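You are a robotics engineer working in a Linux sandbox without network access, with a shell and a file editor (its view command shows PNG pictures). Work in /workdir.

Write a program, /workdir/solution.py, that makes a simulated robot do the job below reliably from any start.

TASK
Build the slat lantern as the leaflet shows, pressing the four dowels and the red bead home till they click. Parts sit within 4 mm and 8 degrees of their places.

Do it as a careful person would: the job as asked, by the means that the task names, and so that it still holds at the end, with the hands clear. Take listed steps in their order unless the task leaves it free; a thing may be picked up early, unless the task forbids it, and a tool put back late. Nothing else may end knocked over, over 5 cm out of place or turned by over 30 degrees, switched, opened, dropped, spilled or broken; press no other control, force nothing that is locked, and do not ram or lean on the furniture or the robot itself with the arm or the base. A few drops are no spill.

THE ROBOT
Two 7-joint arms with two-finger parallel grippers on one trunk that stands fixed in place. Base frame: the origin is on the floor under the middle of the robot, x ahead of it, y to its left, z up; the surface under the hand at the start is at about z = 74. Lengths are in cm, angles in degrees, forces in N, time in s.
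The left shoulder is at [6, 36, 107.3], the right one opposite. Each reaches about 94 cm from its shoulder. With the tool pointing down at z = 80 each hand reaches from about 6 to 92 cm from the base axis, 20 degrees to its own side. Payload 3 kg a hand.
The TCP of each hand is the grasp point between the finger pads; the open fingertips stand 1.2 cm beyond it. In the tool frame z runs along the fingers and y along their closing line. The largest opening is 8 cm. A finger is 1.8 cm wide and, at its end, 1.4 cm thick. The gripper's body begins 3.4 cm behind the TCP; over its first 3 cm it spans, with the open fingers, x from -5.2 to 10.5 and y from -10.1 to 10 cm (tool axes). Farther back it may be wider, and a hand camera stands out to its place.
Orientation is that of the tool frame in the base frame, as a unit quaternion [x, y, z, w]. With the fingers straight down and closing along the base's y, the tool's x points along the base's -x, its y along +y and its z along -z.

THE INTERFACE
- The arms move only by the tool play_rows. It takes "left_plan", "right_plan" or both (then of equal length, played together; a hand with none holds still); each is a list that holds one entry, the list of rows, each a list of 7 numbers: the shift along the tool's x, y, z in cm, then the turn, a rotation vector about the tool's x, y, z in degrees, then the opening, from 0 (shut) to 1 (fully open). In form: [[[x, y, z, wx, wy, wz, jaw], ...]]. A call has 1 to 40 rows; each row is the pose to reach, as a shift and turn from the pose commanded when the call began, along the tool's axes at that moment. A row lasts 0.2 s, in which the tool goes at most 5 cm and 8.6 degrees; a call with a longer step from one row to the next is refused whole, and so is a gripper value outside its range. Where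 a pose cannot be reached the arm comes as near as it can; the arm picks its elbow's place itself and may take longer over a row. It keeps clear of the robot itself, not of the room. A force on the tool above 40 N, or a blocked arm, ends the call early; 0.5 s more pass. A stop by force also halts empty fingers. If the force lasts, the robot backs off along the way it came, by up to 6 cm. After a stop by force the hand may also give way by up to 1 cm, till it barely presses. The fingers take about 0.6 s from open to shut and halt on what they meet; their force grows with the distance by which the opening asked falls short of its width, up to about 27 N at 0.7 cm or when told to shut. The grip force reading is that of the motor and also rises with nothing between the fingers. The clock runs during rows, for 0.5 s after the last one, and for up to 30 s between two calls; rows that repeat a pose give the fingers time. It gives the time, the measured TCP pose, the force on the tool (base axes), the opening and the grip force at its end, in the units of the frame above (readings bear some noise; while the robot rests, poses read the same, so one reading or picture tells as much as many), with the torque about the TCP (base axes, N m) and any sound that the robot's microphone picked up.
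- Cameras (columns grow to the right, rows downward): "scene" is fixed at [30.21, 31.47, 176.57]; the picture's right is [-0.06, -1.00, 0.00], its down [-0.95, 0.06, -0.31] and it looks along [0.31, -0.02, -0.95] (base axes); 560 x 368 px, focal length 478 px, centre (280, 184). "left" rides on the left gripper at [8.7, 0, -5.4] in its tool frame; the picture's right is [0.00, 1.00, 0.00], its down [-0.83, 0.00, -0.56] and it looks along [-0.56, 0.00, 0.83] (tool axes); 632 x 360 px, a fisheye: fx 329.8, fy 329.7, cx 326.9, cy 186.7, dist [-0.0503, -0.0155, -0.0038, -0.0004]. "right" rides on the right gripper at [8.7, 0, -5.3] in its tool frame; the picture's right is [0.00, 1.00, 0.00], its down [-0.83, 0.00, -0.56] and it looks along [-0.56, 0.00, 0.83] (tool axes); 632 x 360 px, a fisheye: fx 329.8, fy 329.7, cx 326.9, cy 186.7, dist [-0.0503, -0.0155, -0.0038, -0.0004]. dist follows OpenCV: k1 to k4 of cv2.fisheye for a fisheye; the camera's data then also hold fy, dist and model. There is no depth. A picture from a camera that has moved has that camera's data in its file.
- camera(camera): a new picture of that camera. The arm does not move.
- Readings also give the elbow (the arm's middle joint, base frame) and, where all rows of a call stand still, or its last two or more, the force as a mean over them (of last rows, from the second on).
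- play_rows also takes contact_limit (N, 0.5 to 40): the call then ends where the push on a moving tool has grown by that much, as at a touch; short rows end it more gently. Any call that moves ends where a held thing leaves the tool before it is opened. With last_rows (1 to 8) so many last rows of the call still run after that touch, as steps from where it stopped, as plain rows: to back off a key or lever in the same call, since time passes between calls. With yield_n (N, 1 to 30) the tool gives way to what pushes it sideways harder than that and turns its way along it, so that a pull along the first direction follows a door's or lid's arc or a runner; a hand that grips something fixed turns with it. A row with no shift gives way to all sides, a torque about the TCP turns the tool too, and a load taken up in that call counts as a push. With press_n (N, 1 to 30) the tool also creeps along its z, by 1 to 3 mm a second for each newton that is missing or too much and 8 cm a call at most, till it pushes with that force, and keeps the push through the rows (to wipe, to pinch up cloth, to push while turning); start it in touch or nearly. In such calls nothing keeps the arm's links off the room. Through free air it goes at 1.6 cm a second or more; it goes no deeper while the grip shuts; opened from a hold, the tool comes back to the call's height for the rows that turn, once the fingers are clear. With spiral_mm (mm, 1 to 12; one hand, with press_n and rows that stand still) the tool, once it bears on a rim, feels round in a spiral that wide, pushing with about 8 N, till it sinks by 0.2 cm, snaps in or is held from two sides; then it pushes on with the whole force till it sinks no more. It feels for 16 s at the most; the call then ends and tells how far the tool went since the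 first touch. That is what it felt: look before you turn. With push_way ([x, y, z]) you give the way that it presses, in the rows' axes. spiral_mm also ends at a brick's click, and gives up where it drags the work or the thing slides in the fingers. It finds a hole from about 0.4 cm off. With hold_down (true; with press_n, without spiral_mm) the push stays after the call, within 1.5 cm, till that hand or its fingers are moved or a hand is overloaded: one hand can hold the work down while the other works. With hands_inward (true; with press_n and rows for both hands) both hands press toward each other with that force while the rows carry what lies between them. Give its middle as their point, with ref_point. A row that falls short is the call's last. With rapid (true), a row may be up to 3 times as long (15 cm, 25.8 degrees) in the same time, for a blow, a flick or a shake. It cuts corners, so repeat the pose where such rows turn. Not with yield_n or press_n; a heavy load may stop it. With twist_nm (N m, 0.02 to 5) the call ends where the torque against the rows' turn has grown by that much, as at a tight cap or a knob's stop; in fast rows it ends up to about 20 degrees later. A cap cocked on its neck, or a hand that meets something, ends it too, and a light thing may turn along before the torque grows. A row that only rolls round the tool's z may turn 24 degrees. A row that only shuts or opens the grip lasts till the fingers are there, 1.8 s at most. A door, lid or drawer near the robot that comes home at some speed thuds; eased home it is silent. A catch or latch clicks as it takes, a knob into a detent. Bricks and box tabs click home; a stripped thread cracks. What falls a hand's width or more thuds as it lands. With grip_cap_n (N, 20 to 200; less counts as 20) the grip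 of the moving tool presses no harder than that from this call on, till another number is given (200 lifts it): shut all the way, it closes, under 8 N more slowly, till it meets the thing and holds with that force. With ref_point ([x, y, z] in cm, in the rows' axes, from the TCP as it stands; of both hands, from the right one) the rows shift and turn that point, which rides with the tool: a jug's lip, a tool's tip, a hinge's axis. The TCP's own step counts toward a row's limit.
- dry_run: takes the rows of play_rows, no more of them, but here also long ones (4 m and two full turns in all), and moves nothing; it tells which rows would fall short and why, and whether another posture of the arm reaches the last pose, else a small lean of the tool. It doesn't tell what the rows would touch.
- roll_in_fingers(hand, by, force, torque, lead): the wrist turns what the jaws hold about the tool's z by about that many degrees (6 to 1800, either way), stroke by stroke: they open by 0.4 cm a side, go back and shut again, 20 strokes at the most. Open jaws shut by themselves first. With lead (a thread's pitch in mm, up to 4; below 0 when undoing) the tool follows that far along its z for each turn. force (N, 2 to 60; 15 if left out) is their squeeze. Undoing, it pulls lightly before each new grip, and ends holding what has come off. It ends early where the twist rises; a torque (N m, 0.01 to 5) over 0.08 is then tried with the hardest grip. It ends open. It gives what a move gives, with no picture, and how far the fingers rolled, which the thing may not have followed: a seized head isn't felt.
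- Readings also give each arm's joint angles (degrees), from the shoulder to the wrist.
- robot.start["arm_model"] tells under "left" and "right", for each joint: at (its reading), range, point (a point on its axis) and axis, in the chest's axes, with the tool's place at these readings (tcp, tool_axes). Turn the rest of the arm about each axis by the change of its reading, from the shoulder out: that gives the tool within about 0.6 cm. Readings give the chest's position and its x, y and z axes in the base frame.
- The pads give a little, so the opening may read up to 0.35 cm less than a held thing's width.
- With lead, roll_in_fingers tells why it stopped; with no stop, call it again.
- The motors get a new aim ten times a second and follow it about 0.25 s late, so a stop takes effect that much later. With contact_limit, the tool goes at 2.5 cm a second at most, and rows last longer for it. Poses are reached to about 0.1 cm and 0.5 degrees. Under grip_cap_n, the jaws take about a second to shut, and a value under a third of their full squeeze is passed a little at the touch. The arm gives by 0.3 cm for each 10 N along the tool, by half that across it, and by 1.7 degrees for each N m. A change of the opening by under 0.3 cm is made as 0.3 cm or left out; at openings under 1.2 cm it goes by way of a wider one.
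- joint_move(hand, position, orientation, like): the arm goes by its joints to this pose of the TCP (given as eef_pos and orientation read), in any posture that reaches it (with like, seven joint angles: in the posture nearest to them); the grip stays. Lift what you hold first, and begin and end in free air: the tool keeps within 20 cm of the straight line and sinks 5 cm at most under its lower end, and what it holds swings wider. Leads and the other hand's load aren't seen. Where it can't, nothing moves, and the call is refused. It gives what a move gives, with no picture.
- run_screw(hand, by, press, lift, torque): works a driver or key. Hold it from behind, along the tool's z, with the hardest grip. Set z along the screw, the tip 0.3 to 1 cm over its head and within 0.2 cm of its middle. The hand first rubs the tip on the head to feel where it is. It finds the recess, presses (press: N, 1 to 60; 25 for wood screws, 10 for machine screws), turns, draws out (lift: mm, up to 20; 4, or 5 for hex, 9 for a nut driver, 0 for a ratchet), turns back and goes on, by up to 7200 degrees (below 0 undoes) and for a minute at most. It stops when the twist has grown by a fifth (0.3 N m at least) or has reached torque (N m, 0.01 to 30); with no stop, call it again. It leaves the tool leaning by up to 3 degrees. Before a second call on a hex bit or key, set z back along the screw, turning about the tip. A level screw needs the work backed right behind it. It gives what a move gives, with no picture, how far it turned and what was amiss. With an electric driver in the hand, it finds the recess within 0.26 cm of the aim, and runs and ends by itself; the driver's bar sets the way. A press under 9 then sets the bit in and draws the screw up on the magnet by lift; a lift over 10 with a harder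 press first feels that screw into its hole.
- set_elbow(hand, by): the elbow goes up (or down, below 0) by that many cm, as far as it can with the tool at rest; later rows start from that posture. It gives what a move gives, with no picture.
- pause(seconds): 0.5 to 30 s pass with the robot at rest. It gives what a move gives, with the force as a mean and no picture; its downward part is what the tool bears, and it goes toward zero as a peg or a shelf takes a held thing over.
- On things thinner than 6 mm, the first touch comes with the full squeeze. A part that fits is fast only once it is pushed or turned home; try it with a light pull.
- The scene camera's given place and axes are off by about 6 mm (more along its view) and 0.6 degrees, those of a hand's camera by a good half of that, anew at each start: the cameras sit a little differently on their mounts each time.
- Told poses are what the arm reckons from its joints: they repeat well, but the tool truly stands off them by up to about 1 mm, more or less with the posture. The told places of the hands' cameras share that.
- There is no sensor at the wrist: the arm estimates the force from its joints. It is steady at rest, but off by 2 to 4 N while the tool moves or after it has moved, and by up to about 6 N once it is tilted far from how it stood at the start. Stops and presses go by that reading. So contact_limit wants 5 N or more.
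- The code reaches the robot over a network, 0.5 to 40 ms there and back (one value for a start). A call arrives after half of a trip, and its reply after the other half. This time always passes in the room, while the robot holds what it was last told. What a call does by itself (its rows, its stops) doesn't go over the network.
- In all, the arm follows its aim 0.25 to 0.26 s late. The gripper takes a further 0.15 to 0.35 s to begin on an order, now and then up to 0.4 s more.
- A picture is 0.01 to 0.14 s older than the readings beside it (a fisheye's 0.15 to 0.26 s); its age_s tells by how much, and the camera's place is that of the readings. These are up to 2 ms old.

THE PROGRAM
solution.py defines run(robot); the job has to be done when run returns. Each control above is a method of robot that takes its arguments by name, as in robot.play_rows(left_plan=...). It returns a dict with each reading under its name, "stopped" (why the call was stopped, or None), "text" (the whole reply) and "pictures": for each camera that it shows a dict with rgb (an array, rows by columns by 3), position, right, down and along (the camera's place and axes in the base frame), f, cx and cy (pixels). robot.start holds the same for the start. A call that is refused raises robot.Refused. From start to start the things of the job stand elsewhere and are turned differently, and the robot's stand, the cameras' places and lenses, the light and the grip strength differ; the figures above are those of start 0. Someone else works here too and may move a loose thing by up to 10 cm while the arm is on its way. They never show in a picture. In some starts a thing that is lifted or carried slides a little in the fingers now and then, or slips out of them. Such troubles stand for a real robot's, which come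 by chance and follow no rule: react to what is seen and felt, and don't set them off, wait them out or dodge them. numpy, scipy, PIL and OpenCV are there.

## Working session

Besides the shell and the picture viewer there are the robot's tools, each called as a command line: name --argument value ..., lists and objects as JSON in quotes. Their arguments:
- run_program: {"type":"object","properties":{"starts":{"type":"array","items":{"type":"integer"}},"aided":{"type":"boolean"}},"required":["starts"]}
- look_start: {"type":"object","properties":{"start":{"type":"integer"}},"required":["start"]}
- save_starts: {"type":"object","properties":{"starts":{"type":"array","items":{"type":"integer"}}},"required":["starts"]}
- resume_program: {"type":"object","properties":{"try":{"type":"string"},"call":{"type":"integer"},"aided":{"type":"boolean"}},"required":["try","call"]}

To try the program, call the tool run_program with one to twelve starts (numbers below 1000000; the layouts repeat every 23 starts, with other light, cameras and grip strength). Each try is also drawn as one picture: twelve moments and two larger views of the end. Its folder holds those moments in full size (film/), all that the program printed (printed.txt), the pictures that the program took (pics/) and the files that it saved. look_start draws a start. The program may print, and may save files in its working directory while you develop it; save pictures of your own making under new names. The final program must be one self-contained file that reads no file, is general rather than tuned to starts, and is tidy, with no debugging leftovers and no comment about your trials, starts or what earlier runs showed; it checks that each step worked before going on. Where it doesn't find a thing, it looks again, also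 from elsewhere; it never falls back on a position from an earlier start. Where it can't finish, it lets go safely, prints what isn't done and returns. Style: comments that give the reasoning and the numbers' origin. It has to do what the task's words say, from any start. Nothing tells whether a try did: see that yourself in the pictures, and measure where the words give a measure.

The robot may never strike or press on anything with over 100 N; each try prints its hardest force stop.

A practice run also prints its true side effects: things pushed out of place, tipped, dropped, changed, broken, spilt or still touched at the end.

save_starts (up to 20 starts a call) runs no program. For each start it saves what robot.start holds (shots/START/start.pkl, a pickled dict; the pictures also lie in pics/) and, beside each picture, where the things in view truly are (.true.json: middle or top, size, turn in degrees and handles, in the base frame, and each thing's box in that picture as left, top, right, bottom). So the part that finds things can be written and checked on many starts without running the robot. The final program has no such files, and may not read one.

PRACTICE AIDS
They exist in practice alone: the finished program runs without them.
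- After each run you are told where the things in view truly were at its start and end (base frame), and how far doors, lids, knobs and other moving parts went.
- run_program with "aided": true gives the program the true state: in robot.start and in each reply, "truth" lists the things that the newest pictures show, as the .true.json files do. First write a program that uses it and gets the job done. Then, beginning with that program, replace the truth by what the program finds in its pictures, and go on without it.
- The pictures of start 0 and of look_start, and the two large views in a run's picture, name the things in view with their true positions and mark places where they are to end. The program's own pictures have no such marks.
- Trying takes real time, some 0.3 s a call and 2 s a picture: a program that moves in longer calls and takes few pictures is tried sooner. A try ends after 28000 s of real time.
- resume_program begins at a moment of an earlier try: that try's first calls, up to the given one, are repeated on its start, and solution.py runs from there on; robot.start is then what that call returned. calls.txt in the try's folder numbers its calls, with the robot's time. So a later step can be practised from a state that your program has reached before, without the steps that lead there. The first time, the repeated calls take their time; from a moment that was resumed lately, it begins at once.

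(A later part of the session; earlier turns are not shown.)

```bash
cd /workdir && cat dev/parts/50_finding.py dev/parts/60_bench.py
```

```text
# ---------------------------------------------------------------------------------------------
# Finding things
# ---------------------------------------------------------------------------------------------
def find_leaflet(views):
    """The middle of the leaflet's foot: where its border is brightest against its surroundings."""
    def border(inset):
        half, up = LEAFLET_WIDE / 2 - inset, np.linspace(2, 14, 9)
        sides = [np.stack([0 * up, 0 * up + y, up], 1) for y in (-half, half)]
        foot = [[0, y, inset] for y in np.linspace(-19, 19, 18)]
        return leaflet(Pose()).pose.outward(np.vstack([*sides, foot]))

    def contrast(feet, inset):
        total, count = 0, 0
        for view in views:
            inner, outer = (feet[:, None] + border(d) for d in (inset, -inset))
            seen = (view.shows(inner.reshape(-1, 3)) & view.shows(outer.reshape(-1, 3))).reshape(len(feet), -1)
            white = view.colour("white")
            rise = sample(white, view.project(inner)) - sample(white, view.project(outer))
            total, count = total + (np.clip(rise, -1, 1) * seen).sum(1), count + seen.sum(1)
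        return total / np.maximum(count, 24)

    # The first search covers all places from which the parts in front of it could be reached.
    best = np.array([82.0, 16.0, TABLE])
    for long, wide, step in ((14, 24, 0.7), (1, 1, 0.1)):
        feet = best + np.mgrid[-long:long:step, -wide:wide:step, 0:1].reshape(3, -1).T
        scores = contrast(feet, max(step, 0.3))
        best = feet[np.argmax(scores)]
    return Pose(best) if scores.max() > 0.3 else None


def find_room(views):
    """The room, from the leaflet and from the two edges of the table that lie near it."""
    foot = find_leaflet(views)
    if foot is None:
        return None

    def edge(lines, across):
        """The line along which the brightness steps most steadily, away from coloured things."""
        steps = 0
        for view in views:
            sides = [view.project(lines + d * np.array(across)) for d in (-0.25, 0.25, -0.9, 0.9)]
            white = [sample(view.colour("white"), side) for side in sides]
            step = white[0] - white[1] - (white[2] - white[3]) * 0.25 / 0.9  # less a shadow's even slope
            step *= np.min([sample(view.colour("dull"), side) for side in sides], 0)
            step *= view.shows(lines.reshape(-1, 3), [leaflet(foot)], 8).reshape(step.shape)
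            steps = steps + np.abs(np.clip(step, -0.1, 0.1).mean(1)) + np.abs(np.median(step, 1))
        return lines[np.argmax(steps), 0]

    side = foot.outward(np.mgrid[-26:16:0.5, 28:44:0.1, 0:1].transpose(2, 1, 3, 0)[:, :, 0])
    front = foot.outward(np.mgrid[-38:-25:0.1, -15:25:0.5, 0:1].transpose(1, 2, 3, 0)[:, :, 0])
    return Room(standing(edge(front, [1, 0, 0])[0], edge(side, [0, 1, 0])[1]), foot)


# How each kind is sought from above: its colour, the height at which it is cut, and the length
# and width of that cut (no width: a disc). Of the shade, which is clear, only the rim is sure to show.
LOOKS = {"base": ("brown", BASE_HIGH, BASE_SIDE, BASE_SIDE),
         "roof": ("wood", ROOF_HIGH, ROOF_SIDE, ROOF_SIDE),
         "rack": ("wood", RACK_HIGH, RACK_LONG, RACK_WIDE),
         "shade": ("glass", SHADE_HIGH, 2 * SHADE_RADIUS, None),
         **{c + " slat": (c, SLAT_HIGH, SLAT_LONG, SLAT_WIDE) for c in LAYERS},
         "tea light": ("white", LIGHT_HIGH, 2 * LIGHT_RADIUS, None),
         "bead": ("red", SLAT_HIGH, 2 * BEAD_RADIUS, None)}
CELL = 1 / 3


def stencil(long, wide, yaw, hollow):
    """A filter that gives the mean within a shape less the mean over a band around it."""
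    half = int((np.hypot(long, wide or 0) / 2 + 1.5) / CELL)
    points = np.mgrid[-half:half + 1, -half:half + 1, 0:1].transpose(1, 2, 3, 0)[:, :, 0] * CELL
    shape = block(long, wide, 99) if wide else post(long / 2, 0, 99)
    out = shape.distance(points @ turn("z", yaw) + 50 * UP)
    inside, band = np.clip(0.5 - out / CELL, 0, 1), (out > 0.35) & (out < 1.2)
    inside *= (out > -0.35) | (not hollow)
    return (inside / inside.sum() - band / band.sum()).astype(np.float32)


class Overview:
    """The table as seen from above, put together from several views."""

    def __init__(self, views, room):
        self.views, self.room, self.cuts = views, room, {}
        cells = np.mgrid[-3:TABLE_DEEP + 2:CELL, -OWN_WIDE - 3:3:CELL, 0:1]
        self.grid = room.corner.outward(cells.transpose(1, 2, 3, 0)[:, :, 0])

    def sheet(self, colour, height):
        """The colour's map on a level plane; near and steep views count most."""
        if height not in self.cuts:
            points, cut = self.grid.reshape(-1, 3) + height * UP, []
            for view in self.views:
                ray = view.pose.pos - points
                weight = view.shows(points, [self.room.leaflet]) * (ray[:, 2] / norm(ray) ** 2) ** 2
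                cut.append((view.project(points), weight))
            self.cuts[height] = cut
        total = sum(weight * sample(view.colour(colour), pixels)
                    for view, (pixels, weight) in zip(self.views, self.cuts[height]))
        weights = sum(weight for _, weight in self.cuts[height])
        sheet = np.where(weights > 0, total / (weights + 1e-12), np.median(total / (weights + 1e-12)))
        return sheet.reshape(self.grid.shape[:2]).astype(np.float32)

    def guesses(self, name, known):
        """Likely poses of a kind of thing, the best first, away from the known things."""
        colour, height, long, wide = LOOKS[name]
        sheet = self.sheet(colour, height)
        yaws = np.arange(0, 90 if wide == long else 180, 5) if wide else [0]
        scores = np.array([cv2.filter2D(sheet, -1, stencil(long, wide, yaw, name == "shade"))
                           for yaw in yaws])
        score = scores.max(0) * self.room.on_table(self.grid, 0.3)
        for thing in known:
            score[thing.distance(self.grid + 0.2 * UP) < 0.5] = 0
        for _ in range(6):
            cell = np.unravel_index(np.argmax(score), score.shape)
            if score[cell] < 0.22:
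                return
            guess = Thing(name, standing(*self.grid[cell][:2], yaws[np.argmax(scores[:, cell[0], cell[1]])]))
            yield guess
            score[guess.distance(self.grid + 0.2 * UP) < 0.8] = 0


def best_views(thing, views, others, count=5):
    """The nearest views that show much of a thing."""
    def shown(view):
        return view.shows(thing.skin()[::7], [t for t in others if t is not thing]).mean() > 0.45

    return sorted(filter(shown, views), key=lambda v: norm(v.pose.pos - thing.middle))[:count]


def freedom_of(thing):
    """How a thing that stands on the table can be out of place."""
    return ROUND if thing.is_round else ON_TABLE


def has_flame(light, views):
    """Tells the tea light from other bright spots."""
    flame = light.pose.outward([[0, 0, z] for z in (2.1, 2.4, 2.7)])
    return np.mean([sample(v.colour("dull"), v.project(flame)).mean() for v in views]) < 0.5


def find(names, views, room, known=(), count=5):
    """Seeks one thing for each of the names and fits it to count views; gives those found."""
    overview, found = Overview(views, room), []
    for name in (n for n in LOOKS if n in names):
        wanted = names.count(name)
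        for guess in overview.guesses(name, [*known, *found]):
            others = [*known, *found, room.leaflet]
            seen_in = best_views(guess, views, others, count)
            if not seen_in or fit(guess, seen_in, freedom_of(guess), others, (1.0, 0.5, 0.3)) < FOUND:
                continue
            if any(t.distance(guess.middle) < 0.3 for t in [*known, *found]):
                continue
            if name == "tea light" and not has_flame(guess, seen_in):
                continue
            found.append(guess)
            wanted -= 1
            if not wanted:
                break
    return found


def is_mark(name):
    """Things with long, sharp edges serve as marks for the calibration."""
    return name.split()[-1] in ("base", "roof", "slat")


def calibrate(views, things):
    """Fits the cameras' mounts, together with the marks, to views from several sides."""
    marks = [t for t in things if is_mark(t.name)]
    cameras = list({id(v.camera): v.camera for v in views}.values())
    for reach in (0.8, 0.4, 0.25):
        edges = [Edges(t, v, reach, things) for t in marks for v in views
                 if norm(t.middle - v.pose.pos) < 38]
        adjust(edges, {t: ON_TABLE for t in marks}, cameras)


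def along_grain(base, views, others):
    """The base's pose with its x axis along the grain, where the brightness varies least."""
    spots = np.mgrid[-5.6:5.7:0.4, -5.6:5.7:0.4, 0:1].transpose(1, 2, 3, 0)[:, :, 0]
    bare = (norm(spots) > RING_RADIUS + 0.7) & (np.abs(np.abs(spots[..., :2]) - HOLE).max(-1) > 0.9)
    points, streaks = base.pose.outward(spots + UP * BASE_HIGH), np.zeros(2)
    for view in best_views(base, views, others, 3):
        seen = bare & view.shows(points.reshape(-1, 3), [t for t in others if t is not base]).reshape(bare.shape)
        white = np.where(seen, sample(view.colour("white"), view.project(points)), np.nan)
        streaks += [np.nanmedian(np.abs(w[4:] - 2 * w[2:-2] + w[:-4])) for w in (white, white.T)]
    return base.pose @ Pose(rot=turn("z", 90 * np.argmin(streaks)))
# ---------------------------------------------------------------------------------------------
# The bench: what lies where, and how the hands get about
# ---------------------------------------------------------------------------------------------
# Clearances. Things are known to about 0.15 cm, the room and the hand's own shape to about 0.4.
FINGER_ROOM, BODY_ROOM = 0.15, 0.55
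TRAVEL_ROOMS = (2.0, 0.7, 0.35)  # in free moves the arm lags and cuts corners, so more is better
LOAD_ROOM = 0.8  # how high over things a load is carried
TOUCH = 10.0  # a push that counts as a touch; the force reading is off by up to 6 N

# Where the hands look from, as seen from the table's near left corner: x, y, z, yaw, pitch. The
# yaws differ widely because only a turn about the vertical shows how a camera sits in its mount.
LOOKOUTS = {"left": [(6, -16, 23, 0, 0), (20, -14, 28, 0, -10), (18, -30, 21, -70, 0),
                     (16, -36, 20, 0, 0), (18, -42, 21, 55, 0), (8, -52, 25, -15, 0)],
            "right": [(6, -64, 26, 0, 0), (24, -68, 28, 0, -5), (12, -50, 22, 55, 0),
                      (14, -58, 23, -30, 0)]}
RIDERS = ("dowel", "slat", "roof")  # the parts that show where their holder stands
KIT = ["base", "roof", "rack", "shade", "tea light", "bead"] + [c + " slat" for c in LAYERS] * 2


def at_height(arm, pose, z):
    return arm.drawn_in(Pose([*pose.pos[:2], z], pose.rot))


class Bench:
    def __init__(self, robot):
        self.robot = robot
        self.left, self.right = Arm(robot, "left"), Arm(robot, "right")
        self.room = None
        self.loose = []  # what stands on the table
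        self.seated = []  # what sits in the rack or on the base
        self.failed = []  # the poses of grips that haven't worked

    def other(self, arm):
        return self.right if arm is self.left else self.left

    @property
    def things(self):
        return self.loose + self.seated

    def named(self, name):
        return [t for t in self.loose if t.name == name]

    def on(self, holder):
        return [t for t in self.seated if t.holder is holder]

    def scene(self):
        """All that can hide something from a camera."""
        return [*self.things, self.room.leaflet, *(a.carried() for a in (self.left, self.right) if a.load)]

    # --- getting about ---
    def space(self, arm=None, without=(), also=()):
        """What is in the way; with an arm, the other arm too."""
        large = [*self.room.furniture, *also, *(self.other(arm).body() if arm else ())]
        return Space([t for t in self.things if t not in without], large)

    @staticmethod
    def in_way(arm, space, pose, width=None, load=None, room=None, limbs=True):
        """The things that the arm comes too near to at a pose; room is the clearance for all of it."""
        found = space.touched(arm.finger_pair(pose, width), room or FINGER_ROOM)
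        for body in (HAND.at(pose), *(arm.limbs(pose) if limbs else ())):
            found |= space.touched(body, room or BODY_ROOM)
        if load:
            found |= space.touched(load.at(pose @ load.pose), room or FINGER_ROOM)
        return found

    def tracks(self, start, goal):
        """Tracks as seen from above: straight, or by a place that has room to turn the hand in."""
        yield [start, goal]
        middle = self.room.corner.inward((start.pos + goal.pos) / 2)
        for x, y in ((middle[0], -18), (12, -18), (8, -26)):
            via = self.room.corner.outward([min(x, middle[0]), min(y, middle[1]), middle[2]])
            yield [start, Pose(via, start.rot), Pose(via, goal.rot), goal]

    def low_way(self, arm, track):
        """The track, just over whatever lies under it, so that a load can't fall far; and its cost."""
        space, level = Space(self.things, [self.room.table]), min(track[0].pos[2], track[-1].pos[2])
        poses = track[:1] + [p for a, b in zip(track, track[1:]) for p in arm.line(a, b, 1.5)]
        heights = [next((z for z in level + np.arange(0, 15, 0.5) if not self.in_way(
            arm, space, at_height(arm, p, z), load=arm.load, room=LOAD_ROOM, limbs=False)), level + 15) for p in poses]
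        heights = ndimage.maximum_filter1d(heights, 3)
        bends = np.r_[True, np.abs(np.diff(heights, 2)) > 0.01, True]
        way = [at_height(arm, p, z) for p, z, bend in zip(poses, heights, bends)
               if bend or any(p.close_to(corner) for corner in track)]
        return np.sum(heights - level + 2), [*way, track[-1]]

    def ways(self, arm, goal):
        """Ways to a goal, each with the room to be kept on it: low ones for a load, then ever higher ones."""
        tracks, top = list(self.tracks(arm.pose, goal)), max(arm.pose.pos[2], goal.pos[2])
        if arm.load and norm((goal.pos - arm.pose.pos)[:2]) > 3:
            for _, way in sorted((self.low_way(arm, t) for t in tracks), key=lambda low: low[0]):
                yield way, TRAVEL_ROOMS[-1]
        for room, rise, track in itertools.product(TRAVEL_ROOMS, (0, 3, 7, 12), tracks):
            yield [*(at_height(arm, p, top + rise) for p in track), goal], room

    def with_elbow(self, arm, space, way, then):
        """The way, with a swing of the elbow put in where the limbs need one; or None.

        then are the poses that follow on it. A swing is given by the joints' angles at its end.
        """
        def clear(joints, room):
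            limbs = arm.limbs(arm.linkage.chain(joints)[0], joints)
            return not any(space.touched(limb, room) for limb in limbs)

        def fits(joints):
            return arm.linkage.allows(joints) and abs(joints[2]) <= most and clear(joints, room)

        def run_through(joints, poses):
            """The joints at each of the poses, as far as they fit, and the most that the arm twists."""
            found, twist = [joints], 0
            for a, b in zip(poses, poses[1:]):
                for pose in arm.line(a, b, 2.5):
                    joints = arm.linkage.follow(joints, pose)
                    twist = max(twist, abs(joints[2]))
                    if not fits(joints):
                        return found, np.inf
                found.append(joints)
            return found, twist

        def can_swing(start, joints, pose):
            """The joints go straight to their new angles, and the hand strays meanwhile."""
            strayed = arm.linkage.chain((start + joints) / 2)[0]
            return fits(joints) and norm(strayed.pos - pose.pos) < 2.0 and not any(
                self.in_way(arm, space, p, load=arm.load, room=0.7, limbs=False) for p in (pose, strayed))

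        # An arm that is too near to something already, or too twisted, may only not get worse.
        room = next((r for r in (BODY_ROOM, 0, -1, -2) if clear(arm.joints, r)), -3)
        most, poses = max(TWIST_MOST, abs(arm.joints[2]) + 2), [arm.pose, *way, *then]
        plain, twist = run_through(arm.joints, poses)
        best = (twist - 12, way)  # a swing has to be worth it
        for i in sorted({0, 1, len(way) // 2, len(way) - 1, len(way)} & set(range(len(plain)))):
            for sense in (1, -1) if best[0] > TWIST_EASY else ():
                for joints in arm.linkage.swings(plain[i], sense):
                    if not can_swing(plain[i], joints, poses[i]):
                        break
                    if abs(joints[2]) < best[0] and (twist := run_through(joints, poses[i:])[1]) < best[0]:
                        best = (twist, [*way[:i], joints, *way[i:]])
        return best[1] if best[0] < np.inf else None

    def route(self, arm, goal, then=()):
        """A free way to a goal, or None."""
        if not arm.reaches(goal):
            return None
        space = self.space(arm)

        def too_near(pose, room):
            return self.in_way(arm, space, pose, load=arm.load, room=room, limbs=False)

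        def free(pose, room):
            found = too_near(pose, room)
            if arm.spare(pose) < -0.5 or not found <= near[room]:
                return False
            rising = norm((pose.pos - arm.pose.pos)[:2]) < 0.5 and pose.pos[2] >= arm.pose.pos[2]
            return not found or too_near(pose, 0.1) <= (touching if rising else set())

        # What the hand is near to at either end can't be given that much room on the way.
        near = {room: too_near(arm.pose, room) | too_near(goal, room) for room in TRAVEL_ROOMS}
        touching, failures = too_near(arm.pose, 0.1), 0
        for whole, room in self.ways(arm, goal):
            way = [b for a, b in zip([arm.pose] + whole, whole) if b is goal or not a.close_to(b)]
            if all(free(p, room) for a, b in zip([arm.pose] + way, way) for p in arm.line(a, b, 1.4)):
                way, failures = self.with_elbow(arm, space, way, then), failures + 1
                if way or failures > 12:
                    return way
        return None

    def go(self, arm, way):
        """Follows a way and comes to rest; gives the reason of a stop, or None."""
        for i, step in enumerate(way):
            if not isinstance(step, Pose):
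                return (way[:i] and self.go(arm, way[:i])) or arm.take_posture(step) or (
                    way[i + 1:] and self.go(arm, way[i + 1:])) or None
        pace = 2.5 if arm.load else 3.5
        # Only on the way down could something that stands unseen be caught against the table.
        if way[-1].pos[2] < min([arm.pose, *way][-2].pos[2] - 1, TABLE + 15):
            return arm.move(*way[:-1], pace=pace) or arm.move(way[-1], pace=0.5, settle=2, contact_limit=TOUCH)
        return arm.move(*way, pace=pace, settle=2)

    def travel(self, arm, goal, then=()):
        """Takes a hand to a goal in free air, in a posture from which it can go on through then."""
        way = self.route(arm, goal, then)
        if way is None:
            self.park(self.other(arm))
            way = self.route(arm, goal, then)
        if way is None:
            raise Trouble(f"there is no free way for the {arm.side} hand")
        stopped = self.go(arm, way)
        trace("travel", arm.side, len(way), stopped, arm.pose.pos, arm.joints, arm.elbow)  # DEV
        if stopped:
            raise Trouble(f"the {arm.side} hand was stopped on its way ({stopped})")
        if not arm.pose.close_to(goal):
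            raise Trouble(f"the {arm.side} hand fell short of its goal")

    def park(self, arm):
        """Takes a hand out of the other one's way, to the front of its own shoulder."""
        way = None if arm.pose.close_to(arm.rest) else self.route(arm, arm.rest)
        if way:
            self.go(arm, way)

    # --- looking ---
    def look(self, arm):
        return View(arm.picture(), arm.camera, [arm.finger_pair(fat=0.15), *self.other(arm).body()])

    def tour(self):
        """Pictures of the whole table, from all lookouts that can be got to."""
        views = []
        for arm in (self.left, self.right):
            for x, y, z, yaw, pitch in LOOKOUTS[arm.side]:
                spot = arm.drawn_in(self.room.corner @ tool([x, y, z], yaw, pitch))
                if self.route(arm, spot):
                    self.travel(arm, spot)
                    views.append(self.look(arm))
                    views[-1].hands += [arm.carried()] if arm.load else []
            self.park(arm)
        return views

    def survey(self):
        """Finds the room and the kit, and calibrates the cameras on it."""
        # Nothing is known yet but that the hands start in free air, high over the table's front.
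        self.right.move(self.right.rest)
        for y, pitch in ((22, 8), (12, 15), (30, 15)):
            self.left.move(tool([56, y, TABLE + 31], 0, pitch), settle=2)
            first = self.look(self.left)
            self.room = find_room([first])
            if self.room:
                break
        else:
            raise Trouble("the leaflet isn't to be seen")
        views = [first] + self.tour()
        self.room = find_room(views) or self.room
        # Until the cameras are calibrated their views disagree, so each mark is sought in one alone.
        calibrate(views, find([n for n in KIT if is_mark(n)], views, self.room, count=1))
        self.room = find_room(views) or self.room
        self.loose = find(KIT, views, self.room)
        calibrate(views, self.loose)
        for thing in self.loose:
            fit(thing, best_views(thing, views, self.things), freedom_of(thing), self.things, (0.3,))
        for base in self.named("base"):
            base.pose = along_grain(base, views, self.things)
        for rack in self.named("rack"):
            self.seated += [Seated("dowel", rack, Pose([k * RACK_PITCH, 0, RACK_FLOOR]))
                            for k in (-1.5, -0.5, 0.5, 1.5)]

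    def resurvey(self):
        """Looks the whole table over again, and seeks what is no longer where it was."""
        views = self.tour()
        for thing in list(self.loose):
            riders = [t for t in self.on(thing) if t.kind in RIDERS]
            seen_in = best_views(thing, views, self.loose)
            score = fit(thing, seen_in, freedom_of(thing), self.things, (0.5, 0.25), riders)
            if score < FOUND:
                trace("gone", thing.name, thing.pose.pos, score)  # DEV
                self.loose.remove(thing)
                for again in find([thing.name], views, self.room, self.loose):
                    turns = [again.pose @ t for t in turns_of(thing)]
                    thing.pose = min(turns, key=lambda pose: abs(wrap(pose.yaw - thing.pose.yaw)))
                    self.loose.append(thing)
                    trace("again", thing.name, thing.pose.pos)  # DEV
        missing = list(KIT)
        for thing in self.things + [arm.load for arm in (self.left, self.right) if arm.load]:
            if thing.name in missing:
                missing.remove(thing.name)
        found = find(missing, views, self.room, self.things)
        trace("missing", missing, [(t.name, t.pose.pos) for t in found])  # DEV
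        self.loose += found
```

```bash
cd /workdir && cat dev/parts/70_grips.py dev/parts/75_plan.py
```

```text
# ---------------------------------------------------------------------------------------------
# Grips and places
# ---------------------------------------------------------------------------------------------
# For each kind: its width between the fingers, and how high over its foot the fingertips stay.
# They have to clear the ring (tea light) and the plate (roof); shade and dowel are held at the top.
GRIPS = {"slat": (SLAT_WIDE, 0.3), "light": (2 * LIGHT_RADIUS, 0.8), "shade": (2 * SHADE_RADIUS, 4.2),
         "dowel": (2 * DOWEL_RADIUS, 7.6), "roof": (2 * KNOB_RADIUS, 0.9), "bead": (2 * BEAD_RADIUS, 0.3)}
PRESSED = ("dowel", "bead")
PAD = 0.45  # the point of the pads, beyond the TCP, that is put on the thing's axis
HOVER = 6.5  # a hand looks from this high over its grip; a whole slat is in view from there

Grip = namedtuple("Grip", "cost pose opening pitch offset")


def grips(thing, arm):
    """The ways in which an arm could reach and grip a thing, the plainest first.

    The closing line is always level. A pitch about it adds reach and takes the hand away from what
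    stands beside the thing; so does a grip off a slat's middle.
    """
    width, floor = GRIPS[thing.kind]
    bearing = heading(thing.pose.pos - arm.shoulder)
    if thing.kind == "slat":
        yaws, offsets = thing.pose.yaw + np.array([0, 180]), (0, -1, 1, -2, 2, -3, 3, -4, 4, -4.7, 4.7)
    else:
        yaws, offsets = bearing + np.arange(0, 360, 15), (0,)
    found = []
    for yaw, offset, pitch in itertools.product(yaws, offsets, (0, *range(-44, 45, 8))):
        lean = np.radians(abs(pitch))
        height = floor + (TIP - PAD) * np.cos(lean) + 0.9 * np.sin(lean)
        pose = tool(thing.pose.outward([offset, 0, height]), yaw, pitch) @ Pose([0, 0, -PAD])
        if arm.reaches(pose):
            cost = abs(pitch) / 12 + 0.8 * abs(offset) + abs(wrap(yaw - bearing)) / 70
            cost += max(0, 2 - arm.spare(pose)) / 2
            found += [Grip(cost + extra, pose, width + 2 * gap, pitch, offset)
                      for gap, extra in ((0.75, 0), (0.4, 0.4), (0.25, 1.5))]
    return sorted(found, key=lambda grip: grip.cost)


# A push on a slat: a spot on its side and a direction, in its own frame, and the longest stroke.
# Pushed in the middle it goes straight; pushed near an end it turns, by 25 degrees at the most.
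Push = namedtuple("Push", "spot way longest")
HOOK_DEEP, HOOK_GAP = 0.7, 0.3  # how far under the top the fingertips go, and how far behind the side


def pushes(slat):
    half_long, half_wide, top = slat.high
    kinds = ((0, 0, 12), (0, -25, 12), (0, 25, 12), (-4.5, 0, 3.5), (4.5, 0, 3.5))
    across = [Push(np.array([x, -side * half_wide, top]), side * turn("z", swerve)[:, 1], longest)
              for x, swerve, longest in kinds for side in (1, -1)]
    return across + [Push(np.array([-side * half_long, 0, top]), np.array([side, 0, 0]), 12) for side in (1, -1)]


def pushed(slat, push, length):
    """The slat after a stroke. With even friction it turns about a point 2.8 beyond its middle."""
    x = push.spot[0]
    if not 0 < abs(x) < slat.high[0]:
        return slat.at(slat.pose @ Pose(push.way * length))
    pivot = np.array([-2.8 * np.sign(x), 0, 0])
    angle = np.degrees(np.arctan(push.way[1] * length / (x - pivot[0])))
    return slat.at(slat.pose @ Pose(pivot, turn("z", angle)) @ Pose(-pivot))


def hooks(slat, arm, push):
    """The ways to put the shut fingertips just behind the spot of a push, the plainest first.

    The hand is 20 cm wide along its closing line but thin across it, so that it gets behind a slat
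    that lies too near to the wall to be gripped.
    """
    edges = np.array(list(itertools.product((-0.9, 0.9), (-1.4, 1.4), np.linspace(-1, TIP, 23))))
    inward = slat.pose.rot @ np.round(push.way)
    found = []
    for yaw, pitch in itertools.product(range(0, 360, 15), range(-40, 41, 8)):
        hand = tool((0, 0, 0), heading(inward) + yaw, pitch)
        points = hand.outward(edges)
        lowest = points[:, 2].min()
        points = points[points[:, 2] <= lowest + HOOK_DEEP + 0.05]
        ahead = points @ inward
        bearing = points[ahead > ahead.max() - 0.02].mean(0)  # a corner, or the middle of a face
        pose = hand.shifted(slat.pose.outward(push.spot) - HOOK_GAP * inward - [*bearing[:2], lowest + HOOK_DEEP])
        if arm.reaches(pose):
            cost = abs(pitch) / 12 + (yaw % 90 > 0) * 3 + abs(wrap(heading(inward) + yaw)) / 140
            found.append(Grip(cost, pose, 0.0, pitch, yaw))
    return sorted(found, key=lambda grip: grip.cost)


def held(thing, pose):
    """The thing in the frame of the tool that grips it, with its y axis along the closing line if it is round."""
    own = pose.inverse() @ thing.pose
    if thing.is_round:
        own = frame(own.pos, own.rot[:, 2], cross(np.array([0, 1, 0]), own.rot[:, 2]))
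    if thing.kind == "light":  # over the dark base its lower edge shows, while its top lies in shadow
        return Thing(thing.name, own, [Round([(0, LIGHT_RADIUS - 0.1), (0.1, LIGHT_RADIUS), (0.9, LIGHT_RADIUS)],
                                             "white"), post(LIGHT_RADIUS, 0.9, LIGHT_HIGH)])
    return Thing(thing.name, own)


def approach(pose):
    """The way to a grip, along the fingers; the thing is in the middle of the picture all along it."""
    return [pose @ Pose([0, 0, -HOVER * share]) for share in (1, 0.6, 0.3, 0)]


def lift_off(thing, pose):
    """Where the hand rises to from a grip: straight up, a dowel till it is out of its hole."""
    return pose.lifted(2.8 if thing.kind == "dowel" else 1.0)


def places(name, done):
    """Where the next part of this name may go, in the base's frame; done lists the parts there."""
    kind, top = name.split()[-1], BASE_HIGH
    if kind == "dowel":
        spots = [standing(x, y, 0, top - DOWEL_SUNK) for x in (-HOLE, HOLE) for y in (-HOLE, HOLE)]
    elif kind == "slat":
        # The lowest pair lies along the base's grain, each further one across the one before.
        layer = LAYERS.index(name.split()[0])
        spots = [standing(0, 0, 90 * layer, top + layer * SLAT_HIGH) @ Pose([0, y, 0]) for y in (-HOLE, HOLE)]
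    else:
        top += {"roof": len(LAYERS) * SLAT_HIGH, "bead": len(LAYERS) * SLAT_HIGH + KNOB_TOP}.get(kind, 0)
        spots = [standing(0, 0, 0, top)]
    return [s for s in spots if not any(t.name == name and norm(t.place.pos - s.pos) < 3 for t in done)]


def turns_of(thing):
    """The turns about its axis that leave a thing looking the same."""
    step = 15 if thing.is_round else 90 if thing.kind in ("roof", "base") else 180
    return [Pose(rot=turn("z", yaw)) for yaw in range(0, 360, step)]


DOWEL_TOP = BASE_HIGH - DOWEL_SUNK + DOWEL_LONG


def entry(name):
    """How high over the base's foot a part is when it begins to engage, and when it is let go.

    A slat is let go on the dowels as soon as the inner finger comes to the shade's rim.
    """
    kind, seat = name.split()[-1], places(name, [])[0].pos[2]
    if kind == "slat":
        return DOWEL_TOP, BASE_HIGH + SHADE_HIGH
    return {"light": BASE_HIGH + RING_HIGH, "shade": BASE_HIGH + FLAME_TOP, "dowel": BASE_HIGH,
            "roof": DOWEL_TOP, "bead": seat + PIN_TOP - KNOB_TOP}[kind], seat


def upright(pose):
    """The pose, stood straight by the shortest turn."""
    return Pose(pose.pos, from_vector(swing(pose.rot[:, 2], UP)) @ pose.rot)
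# ---------------------------------------------------------------------------------------------
# Planning
# ---------------------------------------------------------------------------------------------
# A way to get at a thing. Its action is to "build" it in (the goal is a place on the base), to "shift"
# it (to a pose on the table) or to "push" it (by a stroke); blockers have to be moved first.
Option = namedtuple("Option", "cost arm thing action grip goal blockers")


class Planner(Bench):
    """Chooses grips, places and what to move first."""

    @property
    def base(self):
        return self.named("base")[0]

    def lantern(self):
        """The room that the finished lantern takes."""
        return Thing("lantern", self.base.pose, [block(SLAT_LONG, SLAT_LONG, DOWEL_TOP)])

    def is_fresh(self, grip):
        """Whether a grip is unlike those that have failed."""
        return not any(norm(grip.pose.pos - pose.pos) < 0.8 and norm(to_vector(pose.rot.T @ grip.pose.rot)) < 10
                       for pose in self.failed)

    def movable(self, things):
        return all(t in self.loose and t.kind in GRIPS for t in things)

    def blockers(self, arm, space, poses, width):
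        """The parts in the way of these poses, or None if something is that can't be moved."""
        found = set()
        for pose in poses:
            found |= self.in_way(arm, space, pose, width)
            if arm.spare(pose) < -0.5 or not self.movable(found):
                return None
        return found

    def best_place(self, arm, load, room=None):
        """The place on the lantern, turned as suits the hand, where a load can go; or None."""
        space, (engage, release) = self.space(), entry(load.name)
        opening = GRIPS[load.kind][0] + 0.8
        # The far places come first, so that the hand never has to lean over what it has built.
        spots = sorted(places(load.name, self.on(self.base)),
                       key=lambda s: -norm(self.base.pose.outward(s.pos) - arm.shoulder))
        for spot in spots:
            ends = [(spot @ t, self.base.pose @ spot @ t @ load.pose.inverse()) for t in turns_of(load)]
            for place, end in sorted(ends, key=lambda e: abs(arm.roll(e[1]) + ROLL_MIDDLE)):
                poses = [end.lifted(z - place.pos[2]) for z in (release, engage + 1.5)]
                if all(arm.reaches(p) and not self.in_way(arm, space, p, opening, room=room) for p in poses):
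                    return place
        return None

    def spots(self, thing):
        """Poses on the table where a thing would be easy for the left hand to take, the best first.

        Best are those in the middle of the front, with room for a finger all round.
        """
        space = self.space(without=[thing], also=[self.lantern()])
        parts, found = Space([t for t in self.things if t is not thing], []), []
        yaws = (0,) if thing.is_round else (0, 90)
        for x, y, yaw in itertools.product(np.arange(3, 30, 1.5), np.arange(-69, -8, 1.5), yaws):
            laid = thing.at(self.room.corner @ standing(x, y, yaw, 0))
            if self.room.on_table(laid.pose.outward(laid.bounds), 0.6).all() and not parts.touched(laid, 1.2):
                cost = abs(x - 10) + abs(y + 40) / 2 + yaw / 12 + 30 * len(parts.touched(laid, 2.4))
                found.append((cost + 100 * (norm(laid.pose.pos - thing.pose.pos) < 6), laid))
        for _, laid in sorted(found, key=lambda f: f[0]):
            if any(self.blockers(self.left, space, approach(g.pose), g.opening) == set()
                   for g in grips(laid, self.left)[:18] if g.cost < 3):
                yield laid.pose

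    def free_spot(self, arm, load, spots):
        """The first of the spots, turned as suits the hand, where it can put the load down; or None."""
        other, opening = self.other(arm), GRIPS[load.kind][0] + 0.8
        space = self.space(also=[HAND.at(other.rest), *other.limbs(other.rest)])
        for spot in spots:
            ends = [(spot @ t, spot @ t @ load.pose.inverse()) for t in turns_of(load)]
            for pose, end in sorted(ends, key=lambda e: abs(arm.roll(e[1]) + ROLL_MIDDLE)):
                poses = approach(end)[::-1] + [end.lifted(3)]
                if all(arm.reaches(p) and not self.in_way(arm, space, p, opening) for p in poses):
                    return pose
        return None

    def grip_options(self, thing, arm, action):
        """The options by a grip, up to the first that nothing is in the way of."""
        space, ends, tried, spots = self.space(), {}, [], None
        for grip in grips(thing, arm):
            if not self.is_fresh(grip) or action == "build" and (abs(grip.offset) > 2 or grip.cost > 7):
                continue
            poses = approach(grip.pose)[::-1] + [lift_off(thing, grip.pose)]
            blockers = self.blockers(arm, space, poses, grip.opening)
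            if blockers is None or thing in blockers or any(b <= blockers for b in tried):
                continue
            load = held(thing, grip.pose)
            key = (grip.pitch, round(load.pose.pos[0], 1))
            if action == "shift" and spots is None:
                spots = list(itertools.islice(self.spots(thing), 40))
            if key not in ends:
                ends[key] = self.best_place(arm, load) if action == "build" else self.free_spot(arm, load, spots)
            if ends[key]:
                tried.append(blockers)
                yield Option(grip.cost + 5 * (action != "build"), arm, thing, action, grip, ends[key], blockers)
                if not blockers:
                    return

    def strokes(self, slat, arm, push):
        """The lengths of a push that take a slat to where it can be gripped, each with the parts in its way."""
        rest, swept, tried = self.space(without=[slat], also=[self.lantern()]), set(), []
        for length in np.arange(1.5, push.longest + 0.1, 1):
            end = pushed(slat, push, length)
            swept |= rest.touched(end, 0.4) - {self.room.table}
            if not self.movable(swept) or not self.room.on_table(end.pose.outward(0.7 * end.bounds)).all():
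                return
            # A slat may not go quite as reckoned, so a grip has to be free a little earlier, too.
            earlier = pushed(slat, push, length - 0.6).pose @ end.pose.inverse()
            for grip in [g for g in grips(end, arm) if g.cost < 7 and g.opening > SLAT_WIDE + 0.6][:80]:
                poses = [grip.pose, earlier @ grip.pose, approach(grip.pose)[0]]
                blockers = self.blockers(arm, rest, poses, grip.opening)
                if blockers is not None and not any(b <= swept | blockers for b in tried):
                    tried.append(swept | blockers)
                    yield length, swept | blockers
            if any(b <= swept for b in tried):
                return

    def push_options(self, slat, arm):
        """The options by pushing, up to the first that nothing is in the way of."""
        space, rest = self.space(), self.space(without=[slat])
        for push in pushes(slat):
            way = slat.pose.rot @ push.way
            checked = ((hook, self.blockers(arm, space, approach(hook.pose)[::-1], 0))
                       for hook in hooks(slat, arm, push) if self.is_fresh(hook))
            starts = list(itertools.islice((c for c in checked if c[1] is not None and slat not in c[1]), 20))
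            for length, in_front in self.strokes(slat, arm, push) if starts else ():
                for hook, above in starts:
                    poses = [hook.pose.shifted(way * d) for d in np.arange(length + HOOK_GAP, 0, -1.5)]
                    along = self.blockers(arm, rest, poses + approach(poses[0])[:-1], 0)
                    if along is not None and all(arm.reaches(p) for p in poses):
                        yield Option(5 + hook.cost + length / 4, arm, slat, "push", hook, (push, length),
                                     in_front | above | along)
                        if not in_front | above | along:
                            return
                        if above | along <= in_front:
                            break

    def options(self, things, build):
        """The options for some things, the best first. The plain ones spare the search for others."""
        arms = (self.left, self.right)
        loose = [t for t in things if t in self.loose]
        searches = [
            (o for t in things if build for o in self.grip_options(t, self.left, "build")),
            (o for t in things if t not in loose for o in self.grip_options(t, self.right, "build")),
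            (o for t in loose for o in self.grip_options(t, self.left, "shift")),
            (o for t in loose for o in self.grip_options(t, self.right, "shift")),
            (o for t in loose if t.kind == "slat" for arm in arms for o in self.push_options(t, arm))]
        found = []
        for search in searches:
            found += search
            if any(not o.blockers for o in found):
                break
        return sorted(found, key=lambda o: o.cost + 8 * len(o.blockers))

    def first_move(self, things, build, waiting=frozenset(), known=None):
        """What to do first in order to get at one of the things, or None.

        waiting are the things that wait for these to be moved; known keeps the options found.
        """
        known = {} if known is None else known
        key = (tuple(things), build)
        if key not in known:
            known[key] = self.options(things, build)
        for option in known[key]:
            if not option.blockers:
                return option
            if option.blockers & waiting or len(waiting) >= 3:
                continue
            moves = [self.first_move([b], False, waiting | {option.thing}, known) for b in option.blockers]
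            if all(moves):
                return min(moves, key=lambda move: move.cost)
        return None

    def hemmed_in(self, thing):
        """Whether a part lies so near to the base that the growing lantern would bar every grip."""
        if norm(thing.pose.pos - self.base.pose.pos) > 20 or thing.kind not in ("slat", "roof", "bead"):
            return False
        space = self.space(without=self.seated, also=[self.lantern()])
        return all(self.blockers(self.left, space, approach(g.pose), g.opening) is None
                   for g in grips(thing, self.left) if g.cost < 5)
```

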